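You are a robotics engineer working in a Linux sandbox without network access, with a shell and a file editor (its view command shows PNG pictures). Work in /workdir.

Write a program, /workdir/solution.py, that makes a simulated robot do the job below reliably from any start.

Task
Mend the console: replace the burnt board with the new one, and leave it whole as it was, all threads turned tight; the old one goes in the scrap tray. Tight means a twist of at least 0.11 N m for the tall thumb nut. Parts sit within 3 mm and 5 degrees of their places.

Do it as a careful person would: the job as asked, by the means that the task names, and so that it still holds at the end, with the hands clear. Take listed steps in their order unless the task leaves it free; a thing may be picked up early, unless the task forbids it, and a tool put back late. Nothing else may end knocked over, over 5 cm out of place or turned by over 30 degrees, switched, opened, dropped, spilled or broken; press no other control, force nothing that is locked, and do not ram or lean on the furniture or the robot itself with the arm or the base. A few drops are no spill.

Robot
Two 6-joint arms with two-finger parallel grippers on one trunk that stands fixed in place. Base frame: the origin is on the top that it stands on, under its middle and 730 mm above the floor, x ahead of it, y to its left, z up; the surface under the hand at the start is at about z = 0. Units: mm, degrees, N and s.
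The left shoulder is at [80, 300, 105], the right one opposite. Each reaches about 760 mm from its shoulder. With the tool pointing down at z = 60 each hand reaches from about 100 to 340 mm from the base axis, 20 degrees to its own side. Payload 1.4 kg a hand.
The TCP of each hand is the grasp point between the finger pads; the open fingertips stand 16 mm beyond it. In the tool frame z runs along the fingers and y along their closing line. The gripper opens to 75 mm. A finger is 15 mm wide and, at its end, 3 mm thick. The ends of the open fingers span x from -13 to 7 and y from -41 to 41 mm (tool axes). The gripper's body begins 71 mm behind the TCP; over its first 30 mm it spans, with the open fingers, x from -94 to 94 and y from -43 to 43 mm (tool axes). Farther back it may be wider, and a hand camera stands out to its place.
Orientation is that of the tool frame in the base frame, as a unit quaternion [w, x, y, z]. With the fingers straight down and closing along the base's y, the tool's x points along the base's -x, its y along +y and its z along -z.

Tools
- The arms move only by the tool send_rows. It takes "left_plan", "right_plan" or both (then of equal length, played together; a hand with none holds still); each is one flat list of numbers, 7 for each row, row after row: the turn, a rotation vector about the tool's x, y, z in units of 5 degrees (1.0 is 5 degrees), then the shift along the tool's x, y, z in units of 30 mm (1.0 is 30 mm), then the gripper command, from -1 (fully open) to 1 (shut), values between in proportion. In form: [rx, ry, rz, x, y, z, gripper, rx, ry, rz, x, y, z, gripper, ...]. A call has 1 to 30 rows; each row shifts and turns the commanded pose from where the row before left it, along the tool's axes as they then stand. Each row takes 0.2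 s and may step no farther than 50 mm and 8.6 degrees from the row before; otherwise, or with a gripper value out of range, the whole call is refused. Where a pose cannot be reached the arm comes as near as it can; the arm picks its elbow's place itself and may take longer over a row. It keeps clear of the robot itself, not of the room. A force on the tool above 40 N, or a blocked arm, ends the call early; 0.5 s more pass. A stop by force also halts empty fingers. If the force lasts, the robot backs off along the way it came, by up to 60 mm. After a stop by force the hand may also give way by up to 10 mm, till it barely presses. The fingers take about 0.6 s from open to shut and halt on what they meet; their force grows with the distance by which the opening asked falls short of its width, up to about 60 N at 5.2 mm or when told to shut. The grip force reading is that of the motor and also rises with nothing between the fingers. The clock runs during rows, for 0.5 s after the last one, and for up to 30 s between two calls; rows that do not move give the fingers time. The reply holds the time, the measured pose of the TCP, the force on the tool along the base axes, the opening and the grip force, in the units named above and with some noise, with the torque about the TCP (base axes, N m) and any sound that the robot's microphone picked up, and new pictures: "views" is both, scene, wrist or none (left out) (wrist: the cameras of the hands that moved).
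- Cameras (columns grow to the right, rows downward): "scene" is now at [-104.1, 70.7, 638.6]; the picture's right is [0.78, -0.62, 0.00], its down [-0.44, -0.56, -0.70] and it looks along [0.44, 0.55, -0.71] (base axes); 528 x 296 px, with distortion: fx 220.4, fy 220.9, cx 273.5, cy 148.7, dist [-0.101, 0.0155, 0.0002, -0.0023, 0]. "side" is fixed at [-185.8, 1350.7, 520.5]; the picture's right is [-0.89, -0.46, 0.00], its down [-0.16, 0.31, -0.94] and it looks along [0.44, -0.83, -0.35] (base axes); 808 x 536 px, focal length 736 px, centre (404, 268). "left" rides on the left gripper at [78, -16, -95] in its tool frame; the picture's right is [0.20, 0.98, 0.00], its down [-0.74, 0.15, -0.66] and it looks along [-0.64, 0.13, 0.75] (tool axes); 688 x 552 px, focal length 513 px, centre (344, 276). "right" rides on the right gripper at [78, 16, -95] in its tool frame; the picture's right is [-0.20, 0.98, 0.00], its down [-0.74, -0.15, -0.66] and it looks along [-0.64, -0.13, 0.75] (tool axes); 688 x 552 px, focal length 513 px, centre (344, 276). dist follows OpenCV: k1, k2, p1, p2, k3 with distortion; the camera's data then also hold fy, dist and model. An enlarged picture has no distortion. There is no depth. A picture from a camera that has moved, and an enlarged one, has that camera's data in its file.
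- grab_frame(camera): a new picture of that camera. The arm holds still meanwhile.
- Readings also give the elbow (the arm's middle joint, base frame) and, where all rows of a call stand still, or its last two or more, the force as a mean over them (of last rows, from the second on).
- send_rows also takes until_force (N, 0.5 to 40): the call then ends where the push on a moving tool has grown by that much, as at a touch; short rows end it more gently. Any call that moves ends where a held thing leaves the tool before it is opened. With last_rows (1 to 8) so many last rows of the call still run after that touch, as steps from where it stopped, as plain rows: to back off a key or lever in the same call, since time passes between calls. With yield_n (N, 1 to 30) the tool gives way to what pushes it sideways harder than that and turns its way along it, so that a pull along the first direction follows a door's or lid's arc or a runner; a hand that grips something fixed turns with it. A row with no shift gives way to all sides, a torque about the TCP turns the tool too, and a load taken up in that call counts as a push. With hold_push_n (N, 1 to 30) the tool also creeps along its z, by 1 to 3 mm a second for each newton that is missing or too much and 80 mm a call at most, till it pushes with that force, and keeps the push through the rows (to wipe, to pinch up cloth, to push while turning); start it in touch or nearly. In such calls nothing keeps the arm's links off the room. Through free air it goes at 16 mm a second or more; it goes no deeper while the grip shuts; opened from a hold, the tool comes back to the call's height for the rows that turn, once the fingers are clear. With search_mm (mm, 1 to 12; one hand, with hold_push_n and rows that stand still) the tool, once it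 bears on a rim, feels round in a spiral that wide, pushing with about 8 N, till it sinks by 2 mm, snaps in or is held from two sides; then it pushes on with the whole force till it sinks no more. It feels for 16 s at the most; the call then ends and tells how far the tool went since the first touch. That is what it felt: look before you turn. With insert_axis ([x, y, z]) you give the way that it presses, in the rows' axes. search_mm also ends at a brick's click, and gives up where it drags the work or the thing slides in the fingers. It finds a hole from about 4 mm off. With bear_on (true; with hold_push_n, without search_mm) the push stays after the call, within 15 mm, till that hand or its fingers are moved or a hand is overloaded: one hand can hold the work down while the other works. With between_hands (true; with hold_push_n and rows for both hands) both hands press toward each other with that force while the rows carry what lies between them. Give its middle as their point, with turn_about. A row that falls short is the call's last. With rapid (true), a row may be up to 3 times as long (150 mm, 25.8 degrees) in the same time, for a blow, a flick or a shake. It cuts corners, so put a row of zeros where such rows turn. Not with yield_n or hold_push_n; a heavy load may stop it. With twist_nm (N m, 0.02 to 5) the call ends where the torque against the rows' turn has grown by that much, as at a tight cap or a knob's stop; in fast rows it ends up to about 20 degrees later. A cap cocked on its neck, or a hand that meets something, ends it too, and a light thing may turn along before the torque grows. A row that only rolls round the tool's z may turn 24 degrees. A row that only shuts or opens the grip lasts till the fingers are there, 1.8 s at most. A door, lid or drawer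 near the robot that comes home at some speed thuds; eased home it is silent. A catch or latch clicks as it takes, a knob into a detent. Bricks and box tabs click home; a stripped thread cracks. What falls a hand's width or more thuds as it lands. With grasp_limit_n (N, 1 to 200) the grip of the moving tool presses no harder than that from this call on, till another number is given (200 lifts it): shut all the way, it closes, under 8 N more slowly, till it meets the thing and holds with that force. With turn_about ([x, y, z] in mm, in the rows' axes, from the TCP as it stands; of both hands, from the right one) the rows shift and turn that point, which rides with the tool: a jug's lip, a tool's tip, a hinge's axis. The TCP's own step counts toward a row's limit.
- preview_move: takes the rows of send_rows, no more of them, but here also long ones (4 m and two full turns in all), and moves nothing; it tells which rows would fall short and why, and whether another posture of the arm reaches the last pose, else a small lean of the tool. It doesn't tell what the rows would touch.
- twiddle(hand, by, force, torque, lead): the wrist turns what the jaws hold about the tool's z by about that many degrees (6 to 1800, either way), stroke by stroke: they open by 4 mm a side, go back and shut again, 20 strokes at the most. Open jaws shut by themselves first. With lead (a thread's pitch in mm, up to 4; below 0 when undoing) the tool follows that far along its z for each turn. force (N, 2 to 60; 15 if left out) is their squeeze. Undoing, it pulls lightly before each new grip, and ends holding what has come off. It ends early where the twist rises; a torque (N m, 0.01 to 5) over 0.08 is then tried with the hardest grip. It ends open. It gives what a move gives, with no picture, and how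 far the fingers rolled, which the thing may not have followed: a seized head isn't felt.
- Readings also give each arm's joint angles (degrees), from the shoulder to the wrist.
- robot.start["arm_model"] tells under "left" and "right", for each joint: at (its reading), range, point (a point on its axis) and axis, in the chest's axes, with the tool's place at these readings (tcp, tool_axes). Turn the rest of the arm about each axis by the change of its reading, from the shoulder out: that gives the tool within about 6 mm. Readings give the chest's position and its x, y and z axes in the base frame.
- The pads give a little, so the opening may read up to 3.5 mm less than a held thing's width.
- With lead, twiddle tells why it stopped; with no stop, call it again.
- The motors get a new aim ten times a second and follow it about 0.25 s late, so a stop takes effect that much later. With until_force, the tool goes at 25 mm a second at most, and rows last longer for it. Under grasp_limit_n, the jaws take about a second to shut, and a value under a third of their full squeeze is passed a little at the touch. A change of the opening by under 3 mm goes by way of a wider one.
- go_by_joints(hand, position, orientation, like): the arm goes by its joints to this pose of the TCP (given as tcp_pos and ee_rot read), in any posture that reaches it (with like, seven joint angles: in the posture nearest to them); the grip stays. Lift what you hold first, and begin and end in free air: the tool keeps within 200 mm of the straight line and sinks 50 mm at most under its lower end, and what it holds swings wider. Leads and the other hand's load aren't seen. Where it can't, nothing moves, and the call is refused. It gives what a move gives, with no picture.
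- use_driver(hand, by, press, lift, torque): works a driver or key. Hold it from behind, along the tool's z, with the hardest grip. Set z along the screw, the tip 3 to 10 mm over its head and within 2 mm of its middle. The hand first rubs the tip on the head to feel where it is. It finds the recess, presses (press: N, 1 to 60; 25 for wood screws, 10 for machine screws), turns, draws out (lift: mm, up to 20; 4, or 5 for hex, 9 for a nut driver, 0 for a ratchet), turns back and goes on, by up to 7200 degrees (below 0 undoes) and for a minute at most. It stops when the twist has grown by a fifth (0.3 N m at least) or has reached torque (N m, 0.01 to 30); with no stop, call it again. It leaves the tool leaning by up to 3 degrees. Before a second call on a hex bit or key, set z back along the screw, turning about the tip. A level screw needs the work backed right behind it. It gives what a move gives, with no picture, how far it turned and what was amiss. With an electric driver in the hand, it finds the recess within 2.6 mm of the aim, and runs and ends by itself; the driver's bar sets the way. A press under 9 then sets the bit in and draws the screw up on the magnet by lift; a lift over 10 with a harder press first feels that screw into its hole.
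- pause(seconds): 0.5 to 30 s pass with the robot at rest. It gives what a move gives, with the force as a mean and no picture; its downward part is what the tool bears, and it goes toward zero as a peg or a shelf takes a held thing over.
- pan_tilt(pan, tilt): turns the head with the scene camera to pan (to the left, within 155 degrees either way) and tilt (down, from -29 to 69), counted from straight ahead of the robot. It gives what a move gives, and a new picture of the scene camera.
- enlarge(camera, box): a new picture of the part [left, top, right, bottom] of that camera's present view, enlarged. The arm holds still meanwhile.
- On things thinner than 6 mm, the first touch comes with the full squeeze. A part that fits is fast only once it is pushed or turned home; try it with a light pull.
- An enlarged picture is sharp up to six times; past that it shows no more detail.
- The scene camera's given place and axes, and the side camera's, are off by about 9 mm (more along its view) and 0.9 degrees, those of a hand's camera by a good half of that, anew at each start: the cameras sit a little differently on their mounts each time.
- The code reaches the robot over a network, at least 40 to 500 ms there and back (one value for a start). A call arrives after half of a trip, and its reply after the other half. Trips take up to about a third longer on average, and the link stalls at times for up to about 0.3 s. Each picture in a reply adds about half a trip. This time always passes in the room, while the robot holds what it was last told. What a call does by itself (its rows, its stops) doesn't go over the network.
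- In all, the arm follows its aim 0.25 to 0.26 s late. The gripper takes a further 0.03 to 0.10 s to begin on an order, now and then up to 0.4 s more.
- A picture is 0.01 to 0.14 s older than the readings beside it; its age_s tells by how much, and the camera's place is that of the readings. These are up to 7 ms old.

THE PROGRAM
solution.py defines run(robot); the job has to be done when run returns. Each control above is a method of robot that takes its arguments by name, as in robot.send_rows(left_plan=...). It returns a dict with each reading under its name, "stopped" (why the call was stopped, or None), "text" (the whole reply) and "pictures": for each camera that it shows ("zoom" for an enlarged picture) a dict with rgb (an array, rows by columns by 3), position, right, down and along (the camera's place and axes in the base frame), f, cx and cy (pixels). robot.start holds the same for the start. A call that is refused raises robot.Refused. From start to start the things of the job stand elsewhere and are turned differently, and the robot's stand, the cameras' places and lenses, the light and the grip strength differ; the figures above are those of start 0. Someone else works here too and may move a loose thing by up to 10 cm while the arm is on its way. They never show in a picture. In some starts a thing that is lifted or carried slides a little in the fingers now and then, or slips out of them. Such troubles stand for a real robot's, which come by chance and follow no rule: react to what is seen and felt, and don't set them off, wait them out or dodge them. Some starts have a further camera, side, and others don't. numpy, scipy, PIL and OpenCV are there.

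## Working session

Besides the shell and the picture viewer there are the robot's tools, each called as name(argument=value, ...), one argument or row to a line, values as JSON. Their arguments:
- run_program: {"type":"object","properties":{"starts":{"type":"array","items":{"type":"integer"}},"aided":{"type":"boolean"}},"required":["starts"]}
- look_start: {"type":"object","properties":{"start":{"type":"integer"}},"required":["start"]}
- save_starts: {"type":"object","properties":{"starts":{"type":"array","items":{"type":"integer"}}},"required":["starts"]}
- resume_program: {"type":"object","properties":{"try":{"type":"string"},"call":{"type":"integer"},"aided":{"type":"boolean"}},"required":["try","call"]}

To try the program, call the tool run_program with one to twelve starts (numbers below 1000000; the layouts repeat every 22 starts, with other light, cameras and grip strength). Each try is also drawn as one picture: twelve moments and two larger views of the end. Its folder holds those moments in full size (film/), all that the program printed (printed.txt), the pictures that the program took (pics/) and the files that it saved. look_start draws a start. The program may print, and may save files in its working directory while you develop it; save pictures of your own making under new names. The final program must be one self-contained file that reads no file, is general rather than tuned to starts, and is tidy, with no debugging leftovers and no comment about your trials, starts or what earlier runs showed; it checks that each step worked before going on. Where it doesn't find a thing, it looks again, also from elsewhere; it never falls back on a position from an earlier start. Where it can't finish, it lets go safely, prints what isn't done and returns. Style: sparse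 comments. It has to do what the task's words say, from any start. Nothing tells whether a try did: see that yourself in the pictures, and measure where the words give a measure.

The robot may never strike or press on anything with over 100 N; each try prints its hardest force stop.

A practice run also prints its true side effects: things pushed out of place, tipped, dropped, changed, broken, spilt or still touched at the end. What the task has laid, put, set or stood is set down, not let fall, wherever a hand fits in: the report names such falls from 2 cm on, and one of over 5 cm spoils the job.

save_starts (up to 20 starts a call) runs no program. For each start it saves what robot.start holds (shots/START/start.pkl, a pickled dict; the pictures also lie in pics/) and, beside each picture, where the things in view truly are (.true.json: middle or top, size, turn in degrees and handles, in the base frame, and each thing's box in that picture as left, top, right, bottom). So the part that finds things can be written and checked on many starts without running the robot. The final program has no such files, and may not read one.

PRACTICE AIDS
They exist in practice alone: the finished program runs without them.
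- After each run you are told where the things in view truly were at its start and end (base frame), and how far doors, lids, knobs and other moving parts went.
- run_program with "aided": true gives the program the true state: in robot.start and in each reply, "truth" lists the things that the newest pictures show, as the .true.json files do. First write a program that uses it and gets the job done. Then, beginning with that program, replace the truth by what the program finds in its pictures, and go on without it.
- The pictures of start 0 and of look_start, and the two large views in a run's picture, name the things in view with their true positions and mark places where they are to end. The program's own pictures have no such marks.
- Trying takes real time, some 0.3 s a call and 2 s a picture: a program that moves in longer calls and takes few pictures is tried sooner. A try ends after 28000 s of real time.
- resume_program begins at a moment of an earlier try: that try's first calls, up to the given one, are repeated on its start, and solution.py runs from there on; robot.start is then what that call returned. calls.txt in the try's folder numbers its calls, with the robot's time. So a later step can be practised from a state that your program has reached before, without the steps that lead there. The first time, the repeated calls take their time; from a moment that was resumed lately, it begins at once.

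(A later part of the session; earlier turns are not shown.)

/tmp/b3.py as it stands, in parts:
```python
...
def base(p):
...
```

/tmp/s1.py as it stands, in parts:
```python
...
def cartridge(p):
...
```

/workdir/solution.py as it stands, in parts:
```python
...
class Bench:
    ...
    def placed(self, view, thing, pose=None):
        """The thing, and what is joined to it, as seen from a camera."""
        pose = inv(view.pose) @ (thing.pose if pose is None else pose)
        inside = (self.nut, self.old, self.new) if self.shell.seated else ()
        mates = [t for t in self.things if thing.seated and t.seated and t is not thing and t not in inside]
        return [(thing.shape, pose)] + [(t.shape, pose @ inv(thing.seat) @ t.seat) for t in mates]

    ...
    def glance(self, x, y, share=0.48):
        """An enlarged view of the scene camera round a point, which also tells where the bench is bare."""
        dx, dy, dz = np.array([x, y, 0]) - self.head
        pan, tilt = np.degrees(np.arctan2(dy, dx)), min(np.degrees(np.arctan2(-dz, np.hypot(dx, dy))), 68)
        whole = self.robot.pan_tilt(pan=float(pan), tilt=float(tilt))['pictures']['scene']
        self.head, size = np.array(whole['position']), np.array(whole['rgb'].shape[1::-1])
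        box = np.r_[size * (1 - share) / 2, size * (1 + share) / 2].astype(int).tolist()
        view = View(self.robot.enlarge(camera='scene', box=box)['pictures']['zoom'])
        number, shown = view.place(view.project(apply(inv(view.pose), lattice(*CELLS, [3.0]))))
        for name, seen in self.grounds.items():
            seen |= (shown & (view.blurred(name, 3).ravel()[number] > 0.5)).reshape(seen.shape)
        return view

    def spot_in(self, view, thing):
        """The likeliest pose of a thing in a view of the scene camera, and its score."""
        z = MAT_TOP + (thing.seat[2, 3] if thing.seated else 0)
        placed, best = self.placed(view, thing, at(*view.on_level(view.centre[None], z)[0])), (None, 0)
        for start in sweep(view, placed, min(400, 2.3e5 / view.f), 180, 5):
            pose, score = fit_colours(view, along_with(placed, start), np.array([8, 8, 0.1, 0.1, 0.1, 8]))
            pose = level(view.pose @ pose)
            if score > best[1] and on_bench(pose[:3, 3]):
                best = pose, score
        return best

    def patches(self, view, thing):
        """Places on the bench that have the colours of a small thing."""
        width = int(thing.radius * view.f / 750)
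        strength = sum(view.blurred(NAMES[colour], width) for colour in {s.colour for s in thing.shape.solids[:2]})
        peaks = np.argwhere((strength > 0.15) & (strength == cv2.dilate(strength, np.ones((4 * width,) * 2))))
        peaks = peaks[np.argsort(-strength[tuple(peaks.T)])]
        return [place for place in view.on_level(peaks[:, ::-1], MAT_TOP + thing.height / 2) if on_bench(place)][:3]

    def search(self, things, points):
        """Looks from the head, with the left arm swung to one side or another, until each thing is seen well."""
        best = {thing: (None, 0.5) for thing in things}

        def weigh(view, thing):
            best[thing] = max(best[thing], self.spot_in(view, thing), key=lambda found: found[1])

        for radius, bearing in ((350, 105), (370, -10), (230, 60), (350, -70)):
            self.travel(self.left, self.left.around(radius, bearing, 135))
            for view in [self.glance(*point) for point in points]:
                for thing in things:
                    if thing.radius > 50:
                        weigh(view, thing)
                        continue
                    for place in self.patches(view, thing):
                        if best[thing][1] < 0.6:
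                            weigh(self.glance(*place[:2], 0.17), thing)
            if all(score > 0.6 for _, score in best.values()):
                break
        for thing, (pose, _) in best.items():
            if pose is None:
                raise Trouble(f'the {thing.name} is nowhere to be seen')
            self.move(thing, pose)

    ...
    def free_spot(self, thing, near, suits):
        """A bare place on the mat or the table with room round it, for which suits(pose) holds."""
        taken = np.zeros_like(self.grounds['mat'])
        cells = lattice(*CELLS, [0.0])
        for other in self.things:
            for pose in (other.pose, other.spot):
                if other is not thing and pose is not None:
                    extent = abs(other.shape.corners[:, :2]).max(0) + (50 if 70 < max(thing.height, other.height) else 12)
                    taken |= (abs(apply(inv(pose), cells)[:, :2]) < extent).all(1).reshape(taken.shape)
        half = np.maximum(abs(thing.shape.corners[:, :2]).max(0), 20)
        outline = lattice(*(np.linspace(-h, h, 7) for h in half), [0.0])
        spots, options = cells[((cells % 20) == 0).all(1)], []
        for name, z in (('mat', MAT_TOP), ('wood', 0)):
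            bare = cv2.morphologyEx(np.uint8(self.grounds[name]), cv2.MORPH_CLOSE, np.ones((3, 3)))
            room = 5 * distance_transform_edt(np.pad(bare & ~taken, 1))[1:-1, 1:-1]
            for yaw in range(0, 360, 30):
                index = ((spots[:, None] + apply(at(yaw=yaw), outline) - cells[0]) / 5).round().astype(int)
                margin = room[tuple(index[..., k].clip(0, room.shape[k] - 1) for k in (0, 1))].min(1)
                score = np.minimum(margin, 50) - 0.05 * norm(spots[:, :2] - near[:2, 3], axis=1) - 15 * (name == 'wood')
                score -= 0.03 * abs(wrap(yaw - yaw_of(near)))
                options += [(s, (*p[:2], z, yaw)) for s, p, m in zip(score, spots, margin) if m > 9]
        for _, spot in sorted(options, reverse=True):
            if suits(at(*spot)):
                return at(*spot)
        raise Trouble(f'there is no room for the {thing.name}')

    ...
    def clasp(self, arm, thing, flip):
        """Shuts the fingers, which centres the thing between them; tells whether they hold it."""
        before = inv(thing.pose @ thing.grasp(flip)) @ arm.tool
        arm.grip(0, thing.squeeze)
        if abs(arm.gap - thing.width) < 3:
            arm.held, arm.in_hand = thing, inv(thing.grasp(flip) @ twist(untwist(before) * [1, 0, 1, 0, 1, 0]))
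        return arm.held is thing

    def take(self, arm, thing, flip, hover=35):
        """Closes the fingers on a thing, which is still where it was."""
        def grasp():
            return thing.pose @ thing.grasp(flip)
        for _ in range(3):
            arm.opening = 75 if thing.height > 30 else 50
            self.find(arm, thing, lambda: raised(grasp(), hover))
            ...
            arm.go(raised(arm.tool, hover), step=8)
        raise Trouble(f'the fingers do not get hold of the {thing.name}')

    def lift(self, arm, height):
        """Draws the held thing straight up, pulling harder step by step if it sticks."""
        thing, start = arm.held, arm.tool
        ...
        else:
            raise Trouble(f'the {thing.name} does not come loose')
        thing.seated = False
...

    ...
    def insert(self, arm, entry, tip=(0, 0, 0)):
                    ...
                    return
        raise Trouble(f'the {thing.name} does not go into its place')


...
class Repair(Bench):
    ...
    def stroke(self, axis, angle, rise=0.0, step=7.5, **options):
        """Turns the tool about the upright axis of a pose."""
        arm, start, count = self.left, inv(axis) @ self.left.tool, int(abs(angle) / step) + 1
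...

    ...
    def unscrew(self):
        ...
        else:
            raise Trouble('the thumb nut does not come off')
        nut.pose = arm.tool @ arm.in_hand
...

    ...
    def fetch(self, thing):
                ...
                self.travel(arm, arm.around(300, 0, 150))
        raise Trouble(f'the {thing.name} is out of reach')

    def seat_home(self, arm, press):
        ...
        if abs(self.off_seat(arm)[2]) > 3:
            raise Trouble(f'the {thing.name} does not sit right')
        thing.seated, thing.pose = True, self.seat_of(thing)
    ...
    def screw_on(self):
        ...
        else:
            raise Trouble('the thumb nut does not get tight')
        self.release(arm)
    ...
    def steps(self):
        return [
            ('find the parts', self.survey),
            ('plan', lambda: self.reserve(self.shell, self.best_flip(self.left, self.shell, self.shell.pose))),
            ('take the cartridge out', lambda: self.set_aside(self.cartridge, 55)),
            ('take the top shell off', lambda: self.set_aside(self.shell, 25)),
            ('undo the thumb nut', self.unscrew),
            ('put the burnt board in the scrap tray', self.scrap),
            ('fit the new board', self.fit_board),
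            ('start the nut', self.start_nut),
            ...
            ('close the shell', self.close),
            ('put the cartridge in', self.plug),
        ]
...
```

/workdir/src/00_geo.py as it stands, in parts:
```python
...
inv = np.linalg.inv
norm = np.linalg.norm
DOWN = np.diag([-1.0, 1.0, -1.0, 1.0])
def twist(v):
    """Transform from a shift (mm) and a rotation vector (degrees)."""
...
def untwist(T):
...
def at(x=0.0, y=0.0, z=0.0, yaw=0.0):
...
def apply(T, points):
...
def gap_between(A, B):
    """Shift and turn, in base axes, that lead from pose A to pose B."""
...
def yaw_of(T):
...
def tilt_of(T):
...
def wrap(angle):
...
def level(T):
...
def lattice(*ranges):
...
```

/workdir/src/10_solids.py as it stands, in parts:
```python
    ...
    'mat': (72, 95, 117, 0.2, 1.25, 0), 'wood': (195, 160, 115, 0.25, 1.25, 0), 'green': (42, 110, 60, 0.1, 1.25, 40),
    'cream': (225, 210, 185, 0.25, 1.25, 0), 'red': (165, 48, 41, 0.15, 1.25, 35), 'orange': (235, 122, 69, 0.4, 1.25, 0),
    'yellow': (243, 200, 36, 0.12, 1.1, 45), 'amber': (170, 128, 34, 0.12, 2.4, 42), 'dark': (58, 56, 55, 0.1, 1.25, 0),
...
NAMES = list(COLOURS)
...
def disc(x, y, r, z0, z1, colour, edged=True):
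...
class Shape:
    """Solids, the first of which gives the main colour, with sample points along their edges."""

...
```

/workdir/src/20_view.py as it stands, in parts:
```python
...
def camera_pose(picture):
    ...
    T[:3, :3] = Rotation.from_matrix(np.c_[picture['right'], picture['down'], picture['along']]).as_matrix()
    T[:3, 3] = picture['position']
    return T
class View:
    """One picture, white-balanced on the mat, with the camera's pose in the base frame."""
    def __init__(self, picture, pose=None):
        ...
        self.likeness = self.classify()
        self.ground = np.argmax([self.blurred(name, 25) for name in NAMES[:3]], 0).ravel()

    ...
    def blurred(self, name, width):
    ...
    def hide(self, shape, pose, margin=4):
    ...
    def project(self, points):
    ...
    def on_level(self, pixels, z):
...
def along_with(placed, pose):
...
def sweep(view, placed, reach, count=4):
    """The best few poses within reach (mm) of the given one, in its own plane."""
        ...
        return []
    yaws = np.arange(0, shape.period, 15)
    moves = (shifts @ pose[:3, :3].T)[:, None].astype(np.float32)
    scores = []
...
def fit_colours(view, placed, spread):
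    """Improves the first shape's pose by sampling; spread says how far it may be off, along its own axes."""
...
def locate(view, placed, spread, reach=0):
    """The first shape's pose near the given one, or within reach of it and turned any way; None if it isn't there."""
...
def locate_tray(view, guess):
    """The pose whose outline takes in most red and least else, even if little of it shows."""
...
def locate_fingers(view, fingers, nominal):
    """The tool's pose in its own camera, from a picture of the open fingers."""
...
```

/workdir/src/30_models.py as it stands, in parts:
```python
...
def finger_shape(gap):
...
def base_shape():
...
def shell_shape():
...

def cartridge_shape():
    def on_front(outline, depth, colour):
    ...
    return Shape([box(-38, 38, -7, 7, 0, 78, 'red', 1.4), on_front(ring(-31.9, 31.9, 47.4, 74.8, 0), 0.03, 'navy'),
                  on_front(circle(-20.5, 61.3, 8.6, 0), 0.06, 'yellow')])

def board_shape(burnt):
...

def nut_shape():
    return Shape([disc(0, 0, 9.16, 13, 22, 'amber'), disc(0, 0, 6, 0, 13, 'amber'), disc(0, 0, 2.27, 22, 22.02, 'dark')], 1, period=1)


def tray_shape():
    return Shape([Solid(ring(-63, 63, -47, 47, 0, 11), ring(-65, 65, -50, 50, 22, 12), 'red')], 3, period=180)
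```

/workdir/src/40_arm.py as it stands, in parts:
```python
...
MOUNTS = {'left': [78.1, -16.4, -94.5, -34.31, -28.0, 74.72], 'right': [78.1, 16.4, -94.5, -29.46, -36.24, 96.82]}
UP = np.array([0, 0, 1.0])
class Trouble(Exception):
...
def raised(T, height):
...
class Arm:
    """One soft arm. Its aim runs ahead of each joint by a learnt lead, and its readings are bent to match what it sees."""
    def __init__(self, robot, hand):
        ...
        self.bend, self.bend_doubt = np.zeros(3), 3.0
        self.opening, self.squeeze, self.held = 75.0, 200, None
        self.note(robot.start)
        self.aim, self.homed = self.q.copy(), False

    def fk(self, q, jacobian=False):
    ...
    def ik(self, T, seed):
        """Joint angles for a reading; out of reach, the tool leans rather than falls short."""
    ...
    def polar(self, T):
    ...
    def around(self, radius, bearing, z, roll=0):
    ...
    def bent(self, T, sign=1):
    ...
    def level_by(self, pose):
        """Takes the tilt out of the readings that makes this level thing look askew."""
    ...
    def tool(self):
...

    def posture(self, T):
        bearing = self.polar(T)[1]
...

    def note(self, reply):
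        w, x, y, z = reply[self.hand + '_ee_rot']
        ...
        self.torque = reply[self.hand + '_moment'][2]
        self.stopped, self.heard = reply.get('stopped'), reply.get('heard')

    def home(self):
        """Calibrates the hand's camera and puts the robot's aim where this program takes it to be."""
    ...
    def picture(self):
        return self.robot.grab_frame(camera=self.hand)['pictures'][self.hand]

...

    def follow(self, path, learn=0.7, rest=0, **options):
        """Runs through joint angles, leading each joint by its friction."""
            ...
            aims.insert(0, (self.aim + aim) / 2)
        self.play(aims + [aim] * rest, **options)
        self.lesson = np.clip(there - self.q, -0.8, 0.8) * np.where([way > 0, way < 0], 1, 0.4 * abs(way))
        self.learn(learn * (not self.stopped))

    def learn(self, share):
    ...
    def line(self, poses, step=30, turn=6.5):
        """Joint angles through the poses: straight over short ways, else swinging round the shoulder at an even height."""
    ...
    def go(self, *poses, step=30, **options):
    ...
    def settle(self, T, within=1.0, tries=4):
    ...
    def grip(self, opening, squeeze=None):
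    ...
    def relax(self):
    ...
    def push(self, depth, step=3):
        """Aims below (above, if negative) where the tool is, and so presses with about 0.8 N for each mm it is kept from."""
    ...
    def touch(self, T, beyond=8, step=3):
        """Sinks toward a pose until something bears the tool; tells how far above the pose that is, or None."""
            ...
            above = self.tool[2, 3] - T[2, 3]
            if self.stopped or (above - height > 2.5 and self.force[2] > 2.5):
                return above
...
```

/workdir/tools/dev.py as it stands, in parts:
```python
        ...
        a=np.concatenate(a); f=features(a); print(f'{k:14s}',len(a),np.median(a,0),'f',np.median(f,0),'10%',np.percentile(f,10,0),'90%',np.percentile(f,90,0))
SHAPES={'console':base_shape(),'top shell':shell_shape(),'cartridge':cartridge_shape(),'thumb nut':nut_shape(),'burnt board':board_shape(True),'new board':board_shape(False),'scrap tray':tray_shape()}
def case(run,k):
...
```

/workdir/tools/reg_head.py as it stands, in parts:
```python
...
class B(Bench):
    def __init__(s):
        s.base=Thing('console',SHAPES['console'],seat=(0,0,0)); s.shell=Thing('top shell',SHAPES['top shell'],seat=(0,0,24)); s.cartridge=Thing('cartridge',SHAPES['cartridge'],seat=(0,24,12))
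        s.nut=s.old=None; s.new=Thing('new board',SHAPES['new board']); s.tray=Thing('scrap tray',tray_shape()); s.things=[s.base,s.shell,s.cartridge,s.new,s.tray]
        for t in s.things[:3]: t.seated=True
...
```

```bash
cd /workdir; export OMP_NUM_THREADS=1; cp -r src /tmp/src_021; python3 - <<'E'
p='src/30_models.py'; s=open(p).read()
a=s.index("def nut_shape"); b=s.index("def tray_shape")
s=s[:a]+'''def nut_shape():
    return Shape([disc(0, 0, 9.16, 21.98, 22, 'amber'), disc(0, 0, 9.15, 13, 21.98, 'amber', edged=False),
                  disc(0, 0, 6, 0, 13, 'amber'), disc(0, 0, 2.27, 22, 22.02, 'dark')], 1, period=1)


'''+s[b:]
s=s.replace("0.06, 'yellow')])","0.06, 'yellow')], period=180)")
open(p,'w').write(s)
p='src/20_view.py'; s=open(p).read()
s=s.replace("    yaws = np.arange(0, shape.period, 15)\n","    yaws = 15 * (np.arange(np.ceil(shape.period / 15)) - shape.period // 30)\n")
s=s.replace("for name in NAMES[:3]]","for name in NAMES[:4]]")
open(p,'w').write(s)
p='src/10_solids.py'; s=open(p).read()
s=s.replace("""    'cream': (225, 210, 185, 0.25, 1.25, 0), 'red': (165, 48, 41, 0.15, 1.25, 35),""","""    'red': (165, 48, 41, 0.15, 1.25, 35), 'cream': (225, 210, 185, 0.25, 1.25, 0),""")
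s=s.replace('''    """Solids, the first of which gives the main colour, with sample points along their edges."""''','''    """Solids, the first of which gives the main colour, with points along their edges; period: the turn after which it looks alike."""''')
open(p,'w').write(s)

p='src/40_arm.py'; s=open(p).read()
s=s.replace("""        self.opening, self.squeeze, self.held = 75.0, 200, None
        self.note(robot.start)
        self.aim, self.homed = self.q.copy(), False
""","""        self.opening, self.squeeze, self.sound = 75.0, 200, ''
        self.held = self.in_hand = self.mount = None
        self.note(robot.start)
        self.aim = self.q
""")
a=s.index("    def posture"); b=s.index("    def note")
s=s[:a]+'''    def roll(self, T):
        return wrap(yaw_of(T @ DOWN) - self.polar(T)[1])

    def posture(self, T):
        return self.ik(self.bent(T, -1), np.array([-self.polar(T)[1], 15, 95, 65, 90, self.roll(T)]))

    def reaches(self, T, lift=25):
        radius, bearing = self.polar(T)
        if not 125 < radius < 500 or abs(bearing) > 110 or abs(self.roll(T)) > 112:
            return False
        if norm(gap_between(self.bent(self.fk(self.posture(raised(T, lift)))), raised(T, lift))) > 1:
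            return False
        if radius > 175:
            return True
        way = np.linspace(self.aim, self.posture(T), 10)
        return 'body' not in self.robot.preview_move(**self.plan(map(self.row, way, way[1:])))['text']

'''+s[b:]
s=s.replace("""        self.stopped, self.heard = reply.get('stopped'), reply.get('heard')
""","""        self.sound = reply.get('heard') or self.sound
""")
a=s.index("    def home"); b=s.index("    def follow")
s=s[:a]+'''    def reset(self, q):
        """Puts the robot's aim where this program takes it to be."""
        T = self.fk(q)
        x, y, z, w = Rotation.from_matrix(T[:3, :3]).as_quat().tolist()
        self.note(self.robot.go_by_joints(hand=self.hand, position=T[:3, 3].tolist(), orientation=[w, x, y, z],
                                          like=np.insert(q, 2, 0).tolist()))
        self.aim = q

    def calibrate(self):
        """Finds out from the sight of the fingers how the hand's camera is mounted."""
        nominal, best = inv(twist(np.array(MOUNTS[self.hand]))), 0.5
        for radius in (300, 250, 200):
            self.reset(self.posture(self.around(radius, self.polar(self.reading)[1], 150)))
            pose, share = locate_fingers(View(self.picture()), finger_shape(self.gap), nominal)
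            if share > best:
                best, self.mount = share, inv(pose)
            if best > 0.85:
                break
        if self.mount is None:
            raise Trouble(f'the {self.hand} camera does not show the fingers')

    def picture(self):
        return self.robot.grab_frame(camera=self.hand)['pictures'][self.hand]

    def look(self):
        view = View(self.picture(), self.tool @ self.mount)
        view.hide(finger_shape(self.gap), inv(self.mount))
        view.hidden[-40:] = True
        return view

    def outline(self):
        """Points on the hand and its load, in the tool's frame."""
        points = [finger_shape(max(self.gap, self.opening)).corners, lattice(np.linspace(-94, 94, 9), [-43, 0, 43], [-71])]
        if self.held:
            points.append(apply(self.in_hand, self.held.bulk))
        return np.concatenate(points)

    def row(self, start, end):
        step = untwist(inv(self.fk(start)) @ self.fk(end))
        return np.r_[step[3:] / 5, step[:3] / 30, 1 - self.opening / 37.5]

    def plan(self, rows):
        return {self.hand + '_plan': np.ravel(list(rows)).tolist()}

    def play(self, aims, rapid=False, **options):
        """Sends joint aims as rows; tells whether a stop on torque ended them."""
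        aims, stopped = list(np.clip(aims, self.range[0] + 0.3, self.range[1] - 0.3)), None
        while aims and not stopped:
            rows = []
            while aims and len(rows) < 30:
                aim = aims.pop(0)
                while norm(self.row(self.aim, aim)[:6].reshape(2, 3), axis=1).max() > (4.8 if rapid else 1.6):
                    aims.insert(0, aim)
                    aim = (self.aim + aim) / 2
                rows.append(self.row(self.aim, aim))
                self.aim = aim
            reply = self.robot.send_rows(**self.plan(rows), views='none', rapid=rapid, **options)
            self.note(reply)
            stopped = reply['stopped']
            if stopped or 'out of reach' in reply['text']:
                self.resume()
        if self.held and self.gap < self.held.width - 5:
            thing, self.held = self.held, None
            thing.pose, thing.seated, thing.lost = self.tool @ self.in_hand, False, True
            raise Trouble(f'the {thing.name} has slipped from the fingers')
        if stopped and 'torque' not in stopped:
            raise Trouble(stopped)
        return bool(stopped)

    def resume(self):
        for rise in (0, 10, 30):
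            with suppress(self.robot.Refused):
                return self.reset(self.ik(raised(self.reading, rise), self.q) + self.leads.mean(0))
        self.aim = self.q

'''+s[b:]
s=s.replace("""        self.play(aims + [aim] * rest, **options)
""","""        stopped = self.play(aims + [aim] * rest, **options)
""").replace("""        self.learn(learn * (not self.stopped))
""","""        self.learn(learn)
        return stopped
""").replace("if self.stopped or (above - height > 2.5 and self.force[2] > 2.5):","if above - height > 2.5 and self.force[2] > 2.5:")
open(p,'w').write(s)
p='src/00_geo.py'; s=open(p).read()
s="from contextlib import suppress\n\n"+s
open(p,'w').write(s)
E
cat > src/50_bench.py <<'E'


# The work place

MAT_TOP = 6.0
CELLS = np.arange(-60, 561, 5.0), np.arange(-340, 801, 5.0)
HAND_SPREAD = np.array([3, 0.6, 3, 1, 6, 1])


def on_bench(place):
    return 0 < place[0] < 540 and -300 < place[1] < 740


class Thing:
    """hold: where the TCP goes; width, squeeze: of the grip; seat: its place in the base; entry: how far above that it meets its guides."""

    def __init__(self, name, shape, hold=None, width=0, squeeze=200, seat=(), entry=0, seated=False):
        self.name, self.shape, self.hold, self.width, self.squeeze = name, shape, hold, width, squeeze
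        self.seat, self.entry, self.seated = at(*seat), entry, seated
        self.pose = self.spot = None
        self.lost = self.askew = False
        self.flips = (0, 180) if shape.period > 1 else (0,)
        low, high = shape.corners.min(0), shape.corners.max(0)
        self.bulk = lattice(*(np.linspace(a, b, int((b - a) / 25) + 2) for a, b in zip(low, high)))
        self.radius, self.height = norm(shape.corners[:, :2], axis=1).max(), high[2]

    def grasp(self, flip):
        return at(*self.hold, flip) @ DOWN

    def covers(self, points, margin, pose=None):
        sides = ConvexHull(apply(self.pose if pose is None else pose, self.bulk)[:, :2]).equations
        return (np.asarray(points)[..., :2] @ sides[:, :2].T + sides[:, 2]).max(-1) < margin


class Bench:
    """Knows where the things are, and finds them again."""

    def __init__(self, robot):
        self.robot, self.head = robot, np.array(robot.start['pictures']['scene']['position'])
        self.left, self.right = Arm(robot, 'left'), Arm(robot, 'right')
        self.base = Thing('console', base_shape(), seated=True)
        self.shell = Thing('top shell', shell_shape(), (0, 24, 40), 31.5, 200, (0, 0, 24), 4.8, True)
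        self.cartridge = Thing('cartridge', cartridge_shape(), (0, 0, 68), 13.5, 40, (0, 24, 12), 46, True)
        self.nut = Thing('thumb nut', nut_shape(), (0, 0, 29.5), 18.2, 30, (-18, -28, 15.6), 7, True)
        self.old = Thing('burnt board', board_shape(True), (-16, -4, 23), 19.5, 40, (-38, -28, 14), 8.6, True)
        self.new = Thing('new board', board_shape(False), (-16, -4, 23), 19.5, 40, (-38, -28, 14), 8.6)
        self.tray = Thing('scrap tray', tray_shape())
        self.things = [self.base, self.shell, self.cartridge, self.nut, self.old, self.new, self.tray]
        self.head_error = np.eye(4)
        self.grounds = {name: np.zeros([len(c) for c in CELLS], bool) for name in ('mat', 'wood')}

    def others(self, thing):
        return [other for other in self.things if other is not thing and other.pose is not None]

    def move(self, thing, pose):
        thing.pose = pose
        for part in self.things:
            if thing.seated and part.seated:
                part.pose = pose @ inv(thing.seat) @ part.seat

    def seat_of(self, thing):
        return self.base.pose @ thing.seat

    def placed(self, view, thing, pose=None):
        """The thing, and what is joined to it, as seen from a camera."""
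        pose = inv(view.pose) @ (thing.pose if pose is None else pose)
        inside = (self.nut, self.old, self.new) if self.shell.seated else ()
        mates = [t for t in self.things if thing.seated and t.seated and t is not thing and t not in inside]
        return [(thing.shape, pose)] + [(t.shape, pose @ inv(thing.seat) @ t.seat) for t in mates]

    def landmark(self, thing):
        if not thing.seated:
            return thing
        return self.shell if self.shell.seated else self.base

    def headroom(self, points, thing, margin):
        """How far each set of points is above the mat and above all things near it but one."""
        floor = np.full(points.shape[:-1], MAT_TOP)
        for other in self.others(thing):
            floor = np.maximum(floor, other.covers(points, margin) * apply(other.pose, other.bulk)[:, 2].max())
        return (points[..., 2] - floor).min(-1)

    def travel(self, arm, goal):
        """Swings across to a pose: high if the hand is empty, and with a load no higher than it has to."""
        if norm(gap_between(arm.tool, goal)[[0, 1, 5]]) < 25:
            return arm.go(goal, step=12)
        end, step, outline = arm.posture(goal), 16 if arm.held else 28, arm.outline()
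        length = norm(np.diff([arm.fk(q)[:2, 3] for q in np.linspace(arm.q, end, 9)], axis=0), axis=1).sum()
        count = int(max(length / step, abs(end[5] - end[0] - arm.q[5] + arm.q[0]) / 6)) + 2
        way = np.array([arm.bent(arm.fk(q)) for q in np.linspace(arm.q, end, count)])
        heights = way[:, 2, 3] - self.headroom(np.array([apply(T, outline) for T in way]), arm.held, 18)
        heights += 14 + (0.1 * arm.held.radius if arm.held else 6)
        heights[2:-2] = np.maximum(heights[2:-2], 0 if arm.held else 115)
        apart = abs(np.arange(count) - np.arange(count)[:, None])
        heights = (heights - np.maximum(apart - 1, 0) * step).max(1)
        way[:, 2, 3] = np.max([heights, way[0, 2, 3] - apart[0] * step, way[-1, 2, 3] - apart[-1] * step], 0)
        arm.go(*way, goal, step=1.5 * step)

    def rest(self, arm):
        if arm.mount is not None:
            self.travel(arm, arm.around(280, 60 if arm is self.left else 0, 155))

    def glance(self, x, y, share=0.48):
        """An enlarged view of the scene camera round a point, which also tells where the bench is bare."""
        dx, dy, dz = np.array([x, y, 0]) - self.head
        pan, tilt = np.degrees(np.arctan2(dy, dx)), min(np.degrees(np.arctan2(-dz, np.hypot(dx, dy))), 68)
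        whole = self.robot.pan_tilt(pan=float(pan), tilt=float(tilt))['pictures']['scene']
        self.head, size = np.array(whole['position']), np.array(whole['rgb'].shape[1::-1])
        box = np.r_[size * (1 - share) / 2, size * (1 + share) / 2].astype(int).tolist()
        picture = self.robot.enlarge(camera='scene', box=box)['pictures']['zoom']
        view = View(picture, self.head_error @ camera_pose(picture))
        number, shown = view.place(view.project(apply(inv(view.pose), lattice(*CELLS, [3.0]))))
        for name, seen in self.grounds.items():
            seen |= (shown & (view.blurred(name, 3).ravel()[number] > 0.5)).reshape(seen.shape)
        return view

    def spot_in(self, view, thing):
        """The likeliest pose of a thing in a view of the scene camera, and its score."""
        z, yaw = MAT_TOP + thing.seated * thing.seat[2, 3], 0 if thing.pose is None else yaw_of(thing.pose)
        placed, best = self.placed(view, thing, at(*view.on_level(view.centre[None], z)[0], yaw)), (None, 0)
        for start in sweep(view, placed, min(400, 2.3e5 / view.f), 5):
            pose, score = fit_colours(view, along_with(placed, start), np.array([8, 8, 0.1, 0.1, 0.1, 8]))
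            pose = level(view.pose @ pose)
            if score > best[1] and self.vacant(pose[:3, 3], thing):
                best = pose, score
        return best

    def vacant(self, place, thing):
        apart = [other for other in self.others(thing) if not (other.seated and thing.seated)]
        return on_bench(place) and (thing.seated or not any(other.covers(place, 0) for other in apart if other.height > 20))

    def patches(self, view, thing):
        """Places on the bench that have the colours of a small thing."""
        width = int(thing.radius * view.f / 750)
        strength = sum(view.blurred(NAMES[colour], width) for colour in {s.colour for s in thing.shape.solids[:2]})
        peaks = np.argwhere((strength > 0.15) & (strength == cv2.dilate(strength, np.ones((4 * width,) * 2))))
        peaks = peaks[np.argsort(-strength[tuple(peaks.T)])]
        return [place for place in view.on_level(peaks[:, ::-1], MAT_TOP + thing.height / 2) if self.vacant(place, thing)][:3]

    def search(self, things, points):
        """Looks from the head, with the left arm swung to one side or another, until each thing is seen well."""
        best = {thing: (None, 0.5) for thing in things}

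        def weigh(view, thing):
            best[thing] = max(best[thing], self.spot_in(view, thing), key=lambda found: found[1])

        self.rest(self.right)
        for radius, bearing in ((350, 105), (370, -10), (230, 60), (350, -70)):
            self.travel(self.left, self.left.around(radius, bearing, 135))
            for view in [self.glance(*point) for point in points]:
                for thing in things:
                    if thing.radius > 50:
                        weigh(view, thing)
                        continue
                    for place in self.patches(view, thing):
                        if best[thing][1] < 0.67:
                            weigh(self.glance(*place[:2], 0.17), thing)
            if all(score > 0.67 for _, score in best.values()):
                break
        for thing, (pose, _) in best.items():
            if pose is None:
                raise Trouble(f'the {thing.name} is nowhere to be seen')
            self.move(thing, pose)

    def see(self, arm, thing, view=None, reach=0):
        """Fits a thing in a view of the hand; tells how far it was from where it was expected, or None."""
        view = view or arm.look()
        if arm.held:
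            view.hide(arm.held.shape, inv(arm.mount) @ arm.in_hand)
        tilt = 0.2 if thing is self.nut else 5 if thing.askew else arm.bend_doubt
        if thing is self.tray:
            view.hide(self.cartridge.shape, inv(view.pose) @ self.cartridge.pose, 12)
            pose, share = locate_tray(view, thing.pose), 0
        else:
            pose, share = locate(view, self.placed(view, thing), np.array([8, 8, 4, tilt, tilt, 5]), reach)
        if pose is None or (tilt_of(view.pose @ pose) > 3 + 3 * tilt and not thing.askew):
            return None
        if share > 0.7 and tilt == arm.bend_doubt:
            arm.level_by(view.pose @ pose)
            arm.bend_doubt = 0.8
        before, pose = thing.pose, arm.tool @ arm.mount @ pose
        self.move(thing, pose if thing.askew else level(pose))
        return norm(gap_between(before, thing.pose)[[0, 1, 5]])

    def see_held(self, arm, view):
        thing = arm.held
        grasp = thing.grasp(180 * (arm.in_hand[1, 1] < 0))
        flat = inv(grasp @ twist(untwist(inv(arm.in_hand @ grasp)) * [1, 0, 1, 0, 1, 0]))
        pose, _ = locate(view, [(thing.shape, inv(arm.mount) @ flat)], HAND_SPREAD)
        if pose is not None:
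            arm.in_hand = arm.mount @ pose

    def lookout(self, arm, thing, roll):
        radius, bearing = arm.polar(arm.around(*arm.polar(thing.pose), 0, roll) @ at(30))
        return arm.around(np.clip(radius, 180, 350), np.clip(bearing, -110, 110), 135, roll)

    def hunt(self, arm, thing):
        """Looks for a thing from higher up and from several sides, and then with the head."""
        arm.opening = 0 if arm.held else 75
        for tries in range(3):
            if tries:
                self.search([thing], [thing.pose[:2, 3]])
                if arm is self.right:
                    self.rest(self.left)
            for roll in (0, 80, -80):
                self.travel(arm, self.lookout(arm, thing, roll))
                if self.see(arm, thing, reach=150) is not None:
                    return
        raise Trouble(f'the hand does not find the {thing.name}')

    def sighted(self, arm, thing, pose):
        """Goes to a pose; tells whether the thing shows where it was expected, and if not, finds it."""
        mark = self.landmark(thing)
        self.travel(arm, pose)
        moved = self.see(arm, mark, reach=120)
        if moved is None:
            self.hunt(arm, mark)
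        return moved is not None and moved < 12

    def find(self, arm, thing, pose):
        """Brings the hand to pose(), which depends on where the thing is."""
        if not any(self.sighted(arm, thing, pose()) for _ in range(5)):
            raise Trouble(f'the hand does not get near the {thing.name}')

    def misfit(self, arm, thing):
        """How far a part is off its seat, measured against the console in one picture; None if it doesn't show there."""
        view, seated = arm.look(), thing.seated
        thing.seated = thing is not self.shell
        self.see(arm, self.landmark(self.base), view)
        thing.seated, view.pose = True, arm.tool @ arm.mount
        tilt = 0.3 if thing is self.nut else 3
        pose, _ = locate(view, self.placed(view, thing, self.seat_of(thing)), np.array([3, 3, 3, tilt, tilt, 3]))
        thing.seated = seated
        return None if pose is None else untwist(inv(self.seat_of(thing)) @ view.pose @ pose)

    def free_spot(self, thing, near, suits):
        """A bare place with room round it, for which suits(pose) holds; small things stay on the mat."""
        cells = lattice(*CELLS, [0.0])
        _, labels, stats, _ = cv2.connectedComponentsWithStats(cv2.erode(np.uint8(self.grounds['mat']), np.ones((3, 3))))
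        mat = np.zeros(labels.shape, np.uint8)
        cv2.fillConvexPoly(mat, cv2.convexHull(np.argwhere(labels == 1 + stats[1:, 4].argmax())[:, ::-1]), 1)
        bare = cv2.morphologyEx(mat | self.grounds['wood'], cv2.MORPH_CLOSE, np.ones((7, 7))) if thing is self.shell else mat.copy()
        for other in self.others(thing):
            for pose in (other.pose, other.spot):
                if pose is not None:
                    margin = 25 if self.cartridge in (thing, other) else 15 if other is self.new else 5
                    bare[other.covers(cells, margin, pose).reshape(bare.shape)] = 0
        room = 5 * distance_transform_edt(np.pad(bare, 1))[1:-1, 1:-1]
        spots, options = cells[(cells % 15 == 0).all(1) & (room.ravel() > 0)], []
        for yaw in yaw_of(near) + np.arange(0, 360, 20):
            index = ((spots[:, None] + apply(at(yaw=yaw), thing.bulk[thing.bulk[:, 2] == 0]) - cells[0]) / 5).round().astype(int)
            index = tuple(index[..., k].clip(0, room.shape[k] - 1) for k in (0, 1))
            margin = room[index].min(1)
            score = np.minimum(margin, 35) - 0.1 * norm(spots[:, :2] - near[:2, 3], axis=1) - 8 * (mat[index].min(1) == 0)
            score -= 0.03 * abs(wrap(yaw - yaw_of(near)))
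            options += [(s, (*p[:2], MAT_TOP, yaw)) for s, p, m in zip(score, spots, margin) if m > 12]
        for _, spot in sorted(options, reverse=True):
            if self.left.polar(at(*spot))[0] > 200 and suits(at(*spot)):
                return at(*spot)
        raise Trouble(f'there is no room for the {thing.name}')
E
cat > src/55_hands.py <<'E'


# Handling

class Handler(Bench):
    """Picks things up, sets them down and fits them into the console."""

    def flips(self, arm, thing, *poses):
        """The ways round in which the hand can hold a thing at all these poses, the easiest first."""
        flips = [flip for flip in thing.flips if all(arm.reaches(pose @ thing.grasp(flip)) for pose in poses)]
        return sorted(flips, key=lambda flip: max(abs(arm.roll(pose @ thing.grasp(flip))) for pose in poses))

    def clasp(self, arm, thing, flip):
        """Shuts the fingers, which centres the thing between them; tells whether they hold it."""
        before = inv(thing.pose @ thing.grasp(flip)) @ arm.tool
        arm.grip(0, thing.squeeze)
        if abs(arm.gap - thing.width) < 3:
            arm.held, arm.in_hand = thing, inv(thing.grasp(flip) @ twist(untwist(before) * [1, 0, 1, 0, 1, 0]))
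        else:
            arm.grip(thing.width + 20)
            arm.go(raised(arm.tool, 30), step=8)
        return arm.held is thing

    def take(self, arm, thing, flip):
        """One try at closing the fingers on a thing; it ends early if the thing isn't where it was expected."""
        def grasp(height=0):
            return raised(thing.pose @ thing.grasp(flip), height)

        arm.opening = 75 if thing.height > 30 else 50
        if not self.sighted(arm, thing, grasp(42)):
            return False
        arm.opening = thing.width + 20
        arm.go(grasp(16), step=8)
        arm.settle(grasp(16), 1.5)
        moved = self.see(arm, self.landmark(thing))
        if moved is None or moved > 6:
            arm.go(raised(arm.tool, 26))
            return False
        arm.go(grasp(), step=4)
        arm.settle(grasp(), 1.2, 3)
        return self.clasp(arm, thing, flip)

    def grab(self, thing, *later):
        """Takes a thing in the left hand so that it can go to the later poses, bringing it nearer first if need be."""
        for _ in range(10):
            flips = self.flips(self.left, thing, thing.pose, *later)
            if not flips:
                self.bring(thing)
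            elif self.take(self.left, thing, flips[0]):
                return
        raise Trouble(f'the fingers do not get hold of the {thing.name}')

    def bring(self, thing):
        arm = self.left if self.flips(self.left, thing, thing.pose) else self.right
        flips = self.flips(arm, thing, thing.pose)
        if thing.seated or not flips:
            raise Trouble(f'the {thing.name} is out of reach')
        if arm is self.right:
            self.rest(self.left)
        if arm.mount is None:
            arm.calibrate()
        if self.take(arm, thing, flips[0]):
            self.lift(arm)
            self.put_aside(arm)
        if arm is self.right and (thing.spot is None or self.flips(self.left, thing, thing.pose)):
            self.rest(arm)

    def lift(self, arm):
        """Draws the held thing straight up, pulling harder step by step if it sticks."""
        thing, start = arm.held, arm.tool
        for pull in (8, 16, 24, 32, 42):
            arm.go(raised(start, pull), step=4, learn=0)
            if arm.tool[2, 3] - start[2, 3] > 5:
                break
        else:
            raise Trouble(f'the {thing.name} does not come loose')
        height = max(12 + thing.seated * thing.entry, arm.tool[2, 3] - start[2, 3])
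        thing.seated = thing.askew = False
        arm.go(raised(start, height), step=5)

    def release(self, arm):
        thing = arm.held
        thing.pose = self.seat_of(thing) if thing.seated else level(arm.tool @ arm.in_hand)
        arm.relax()
        arm.held = None
        arm.grip(thing.width + 16)
        arm.go(raised(arm.tool, 34), step=8)

    def set_down(self, arm, pose):
        """Lowers the held thing until it is borne, and lets go; tells whether the place was clear for that."""
        thing = arm.held
        self.travel(arm, raised(pose @ inv(arm.in_hand), 15 + 0.1 * thing.radius))
        self.see_held(arm, arm.look())
        goal = pose @ inv(arm.in_hand)
        arm.go(raised(goal, 11), step=5)
        above = arm.touch(goal, 18)
        if above is None or above > 10:
            arm.go(raised(goal, 40), step=8)
            return False
        self.release(arm)
        thing.askew = thing is self.shell
        if self.see(arm, thing) is None:
            thing.lost = True
            self.recover(arm, thing)
        return True

    def put_aside(self, arm):
        thing = arm.held
        seats = [] if thing is self.nut else [self.seat_of(thing)]

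        def suits(pose):
            return arm.reaches(pose @ inv(arm.in_hand), 45) and all(
                self.flips(self.left, thing, pose @ at(yaw=turn), *seats) for turn in (-12, 12))

        for _ in range(3):
            spot = self.free_spot(thing, arm.tool @ arm.in_hand, suits)
            if self.set_down(arm, spot):
                thing.spot = None
                return
            blocked = Thing('obstacle', thing.shape)
            blocked.pose = spot
            self.things.append(blocked)
        raise Trouble(f'there is no clear place for the {thing.name}')

    def recover(self, arm, thing):
        """Finds a thing that has fallen, on its seat or anywhere round about."""
        fell = thing.pose
        arm.go(raised(arm.tool, 25), step=8)
        arm.grip(60)
        if norm((fell - self.seat_of(thing))[:2, 3]) < 12:
            self.travel(arm, raised(self.seat_of(thing) @ inv(arm.in_hand), 45))
            off = self.misfit(arm, thing)
            if off is not None and (abs(off) < [3, 3, 6, 4, 4, 5]).all():
                thing.pose, thing.seated, thing.lost = self.seat_of(thing), True, False
                return
        thing.pose, thing.askew = at(*fell[:2, 3], MAT_TOP, yaw_of(fell)), True
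        self.hunt(arm, thing)
        thing.lost = False

    def regroup(self):
        """After trouble: sets down what the hands hold and finds what has fallen."""
        for arm in (self.right, self.left):
            if arm.held and arm.held.seated:
                self.release(arm)
            elif arm.held:
                self.put_aside(arm)
            for thing in self.things:
                if thing.lost and (arm is self.left or self.left.polar(thing.pose)[0] > 430) and arm.mount is not None:
                    self.recover(arm, thing)
        self.rest(self.right)

    def insert(self, home):
        """Lines the held thing up above its seat and feels it in, until home() finds that it has gone right in."""
        arm, thing = self.left, self.left.held
        entry, mark = thing.entry, self.landmark(self.base)

        def goal(height, x=0.0, y=0.0):
            return self.seat_of(thing) @ at(x, y, height) @ inv(arm.in_hand)

        def off():
            return untwist(inv(self.seat_of(thing)) @ arm.tool @ arm.in_hand)

        def watch():
            view = arm.look()
            self.see_held(arm, view)
            if thing is not self.shell:
                self.see(arm, mark, view)

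        for tries in range(8):
            if tries % 2 == 0:
                self.find(arm, mark, lambda: goal(64, y=-90) if thing is self.shell else goal(entry + 20))
                self.travel(arm, goal(entry + 14))
                watch()
            for height in (8, 4, 3, 3, 3, 3):
                arm.go(goal(entry + height), step=4)
                watch()
                if height < 5 and norm(off()[:2]) < 0.7 + 0.006 * thing.radius and abs(off()[5]) < 1:
                    break
            arm.go(goal(entry - 4), step=2, learn=0, rest=2)
            for quarter in range(10):
                if off()[2] < entry - 1.5:
                    break
                ways, radius = np.radians(90 * quarter + np.array([30, 60, 90])), 1.2 + 0.3 * quarter
                arm.go(*[goal(entry - 4, radius * np.cos(way), radius * np.sin(way)) for way in ways], step=2, learn=0)
            if (off()[2] < entry - 1.5 or thing in (self.shell, self.nut)) and home():
                return
            arm.go(raised(arm.tool, entry + 5 - off()[2]), step=4, learn=0)
        raise Trouble(f'the {thing.name} does not go into its place')
E
cat > src/60_job.py <<'E'


# The job

SWING = 102
PITCH = 0.7
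NUT_FOOT, THREAD = 15.6, 4.2
TWIST = 0.17


class Repair(Handler):
    def survey(self):
        arm, shell, points = self.left, self.shell, [(300, 20), (300, 420)]
        arm.calibrate()
        self.search([shell], points)
        guess = shell.pose
        self.hunt(arm, shell)
        error = (shell.pose - guess)[:2, 3]
        if norm(error) < 50:
            self.head_error = at(*error) @ self.head_error
        for seen in self.grounds.values():
            seen[:] = False
        self.search([self.new, self.tray], points)
        self.glance(120, 120)
        shell.spot = self.free_spot(shell, shell.pose, lambda pose: self.flips(arm, shell, raised(pose, 20), shell.pose))

    def set_aside(self, thing):
        self.grab(thing)
        self.lift(self.left)
        self.put_aside(self.left)

    def face_nut(self, roll, height=None):
        """Takes the nut to sit at this height on its stud, and turned so that the hand holds it at this roll."""
        nut = self.nut
        x, y, z = nut.seat[:3, 3]
        yaw = self.left.polar(self.seat_of(nut))[1] + roll - yaw_of(self.base.pose)
        nut.seat = at(x, y, z if height is None else np.clip(height, NUT_FOOT, NUT_FOOT + THREAD), yaw)
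        self.move(self.base, self.base.pose)

    def stroke(self, axis, angle, rise=0.0, **options):
        """Turns the tool about the upright axis of a pose."""
        arm, start, count = self.left, inv(axis) @ self.left.tool, int(abs(angle) / 7.5) + 1
        path = [arm.posture(axis @ at(z=share * rise, yaw=share * angle) @ start) for share in np.arange(1, count + 1) / count]
        return arm.follow(path, learn=0, **options)

    def regrip(self, roll, turned):
        """Lets go of the nut on its stud, swings back and takes it again."""
        arm, nut = self.left, self.nut
        self.face_nut(roll, nut.seat[2, 3] + PITCH * turned / 360)
        arm.relax()
        arm.held = None
        arm.grip(38)
        arm.go(raised(arm.tool, 8), step=8, learn=0)
        path = arm.line([raised(nut.pose @ nut.grasp(0), 8)], turn=18)
        arm.follow(path + path[-1:], rapid=True, learn=0)
        moved = self.see(arm, self.base)
        if moved is not None and moved < 8:
            self.face_nut(roll)
            arm.go(nut.pose @ nut.grasp(0), step=4)
            arm.settle(nut.pose @ nut.grasp(0), 1.3, 3)
            if self.clasp(arm, nut, 0):
                return
        arm.go(raised(arm.tool, 25), step=8)
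        self.grab(nut)

    def nut_comes_off(self):
        arm = self.left
        rise = -arm.push(-7)
        if rise > 2 or arm.force[2] > -4:
            rise -= arm.push(-7)
        return rise > 6

    def unscrew(self):
        arm, nut = self.left, self.nut
        if not nut.seated:
            return self.set_aside(nut)
        self.face_nut(-SWING)
        self.grab(nut)
        for _ in range(30):
            self.stroke(level(arm.tool @ arm.in_hand), SWING - arm.roll(arm.tool), 2.5)
            if self.nut_comes_off():
                nut.seated = False
                return self.put_aside(arm)
            self.regrip(-SWING, 2 * SWING)
        raise Trouble('the thumb nut does not come off')

    def place_in_tray(self):
        """A pose for the burnt board in the tray, as near its middle as the hand can get."""
        arm, tray = self.left, self.tray
        outward = at(yaw=arm.polar(tray.pose)[1])[:3, 0]
        for shift in (0, 12, 20):
            poses = [at(*tray.pose[:3, 3] + shift * outward + 4 * UP, yaw_of(tray.pose) + turn) for turn in range(0, 360, 30)]
            for pose in sorted(poses, key=lambda pose: abs(arm.roll(pose @ inv(arm.in_hand))) + 200 * abs((inv(tray.pose) @ pose)[0, 1])):
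                if tray.covers(apply(pose, self.old.bulk), -9).all() and arm.reaches(pose @ inv(arm.in_hand)):
                    return pose
        raise Trouble('the scrap tray is out of reach')

    def scrap(self):
        arm, old, tray = self.left, self.old, self.tray
        self.hunt(arm, tray)
        self.grab(old)
        self.lift(arm)
        self.find(arm, tray, lambda: raised(self.place_in_tray() @ inv(arm.in_hand), 36))
        if not self.set_down(arm, self.place_in_tray()) or not tray.covers(old.pose[:3, 3], -15):
            raise Trouble('the burnt board does not lie in the tray')

    def fetch(self, thing):
        self.grab(thing, self.seat_of(thing))
        self.lift(self.left)

    def press(self, depth):
        """Sinks the held thing onto its seat and presses; tells how far above the seat it stays."""
        arm = self.left
        goal = self.seat_of(arm.held) @ inv(arm.in_hand)
        arm.go(raised(goal, -depth), step=2, learn=0, rest=3)
        return arm.tool[2, 3] - goal[2, 3]

    def snaps(self):
        self.left.sound = ''
        for depth in (18, 26):
            if self.press(depth) < 5 and 'snap' in self.left.sound:
                return True
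        return False

    def check(self, thing, within):
        """Lets go of a part that has gone in, and sees that it sits right."""
        arm = self.left
        thing.seated = True
        self.release(arm)
        for _ in range(3):
            off = self.misfit(arm, thing)
            if off is not None and (abs(off) < within).all():
                return
            arm.go(raised(arm.tool @ at(12), 8))
        thing.seated, thing.lost = False, True
        raise Trouble(f'the {thing.name} does not sit right')

    def fit_board(self):
        if not self.new.seated:
            self.fetch(self.new)
            self.insert(lambda: self.press(4) < 2.5)
            self.check(self.new, [2, 2, 2.5, 3, 3, 3])

    def nut_catches(self):
        arm = self.left
        arm.push(3)
        self.stroke(level(arm.tool @ arm.in_hand), -SWING - arm.roll(arm.tool), -4, rest=2, twist_nm=0.1)
        return not self.nut_comes_off()

    def tighten(self, idle):
        """One stroke on the nut; tells whether it has got tight. idle gathers the torque that the wrist reads by itself."""
        arm = self.left
        arm.push(3)
        axis = level(arm.tool @ arm.in_hand)
        stopped = self.stroke(axis, -SWING - arm.roll(arm.tool), -4, rest=2, twist_nm=0.1)
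        if not stopped and len(idle) < 7:
            idle.append(arm.torque)
        elif stopped or arm.torque > np.median(idle) + 0.1:
            twists = [0, 0]
            while arm.roll(arm.tool) > -SWING - 5 and len(twists) < 60:
                self.stroke(axis, -5, rest=2)
                twists.append(arm.torque - np.median(idle))
                if np.mean(twists[-3:]) > TWIST:
                    return True
        return False

    def fasten(self):
        arm, nut = self.left, self.nut
        if nut.seated:
            self.face_nut(SWING)
            self.grab(nut)
        else:
            self.face_nut(SWING, NUT_FOOT)
            self.fetch(nut)
            self.insert(self.nut_catches)
            nut.seated = True
            self.face_nut(SWING, NUT_FOOT + THREAD)
            self.regrip(SWING, -2 * SWING)
        idle = [0.05]
        for _ in range(25):
            if self.tighten(idle):
                self.face_nut(arm.roll(arm.tool), NUT_FOOT)
                return self.check(nut, [2, 2, 1.5, 3, 3, 180])
            self.regrip(SWING, -2 * SWING)
        raise Trouble('the thumb nut does not get tight')

    def snap_in(self, thing):
        self.fetch(thing)
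        self.insert(self.snaps)
        self.check(thing, [5, 5, 4, 3, 3, 4] if thing is self.shell else [3, 3, 2.5, 4, 4, 4])

    def steps(self):
        return [
            ('find the parts', self.survey),
            ('take the cartridge out', lambda: self.set_aside(self.cartridge)),
            ('take the top shell off', lambda: self.set_aside(self.shell)),
            ('undo the thumb nut', self.unscrew),
            ('put the burnt board in the scrap tray', self.scrap),
            ('fit the new board', self.fit_board),
            ('turn the thumb nut tight', self.fasten),
            ('put the top shell on', lambda: self.snap_in(self.shell)),
            ('put the cartridge in', lambda: self.snap_in(self.cartridge)),
            ('take the hands away', lambda: self.rest(self.left)),
        ]

    def attempt(self, step):
        """Does a step, beginning it again after trouble; gives the last trouble if it doesn't succeed."""
        trouble = None
        for _ in range(4):
            try:
                if trouble:
                    self.regroup()
                step()
                return None
            except (Trouble, self.robot.Refused) as error:
                trouble = error
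        return trouble

    def give_up(self):
        for arm in (self.right, self.left):
            with suppress(Trouble, self.robot.Refused):
                if arm.held and not arm.held.seated:
                    self.put_aside(arm)
            with suppress(Trouble, self.robot.Refused):
                if arm.held:
                    arm.touch(arm.tool, 150)
                    self.release(arm)
                self.rest(arm)


def run(robot):
    job = Repair(robot)
    steps = job.steps()
    for number, (_, step) in enumerate(steps):
        trouble = job.attempt(step)
        if trouble:
            job.give_up()
            print(f'Stopped because {trouble}. Not done: {"; ".join(name for name, _ in steps[number:])}.')
            return
E
```

```text
(no output)
```

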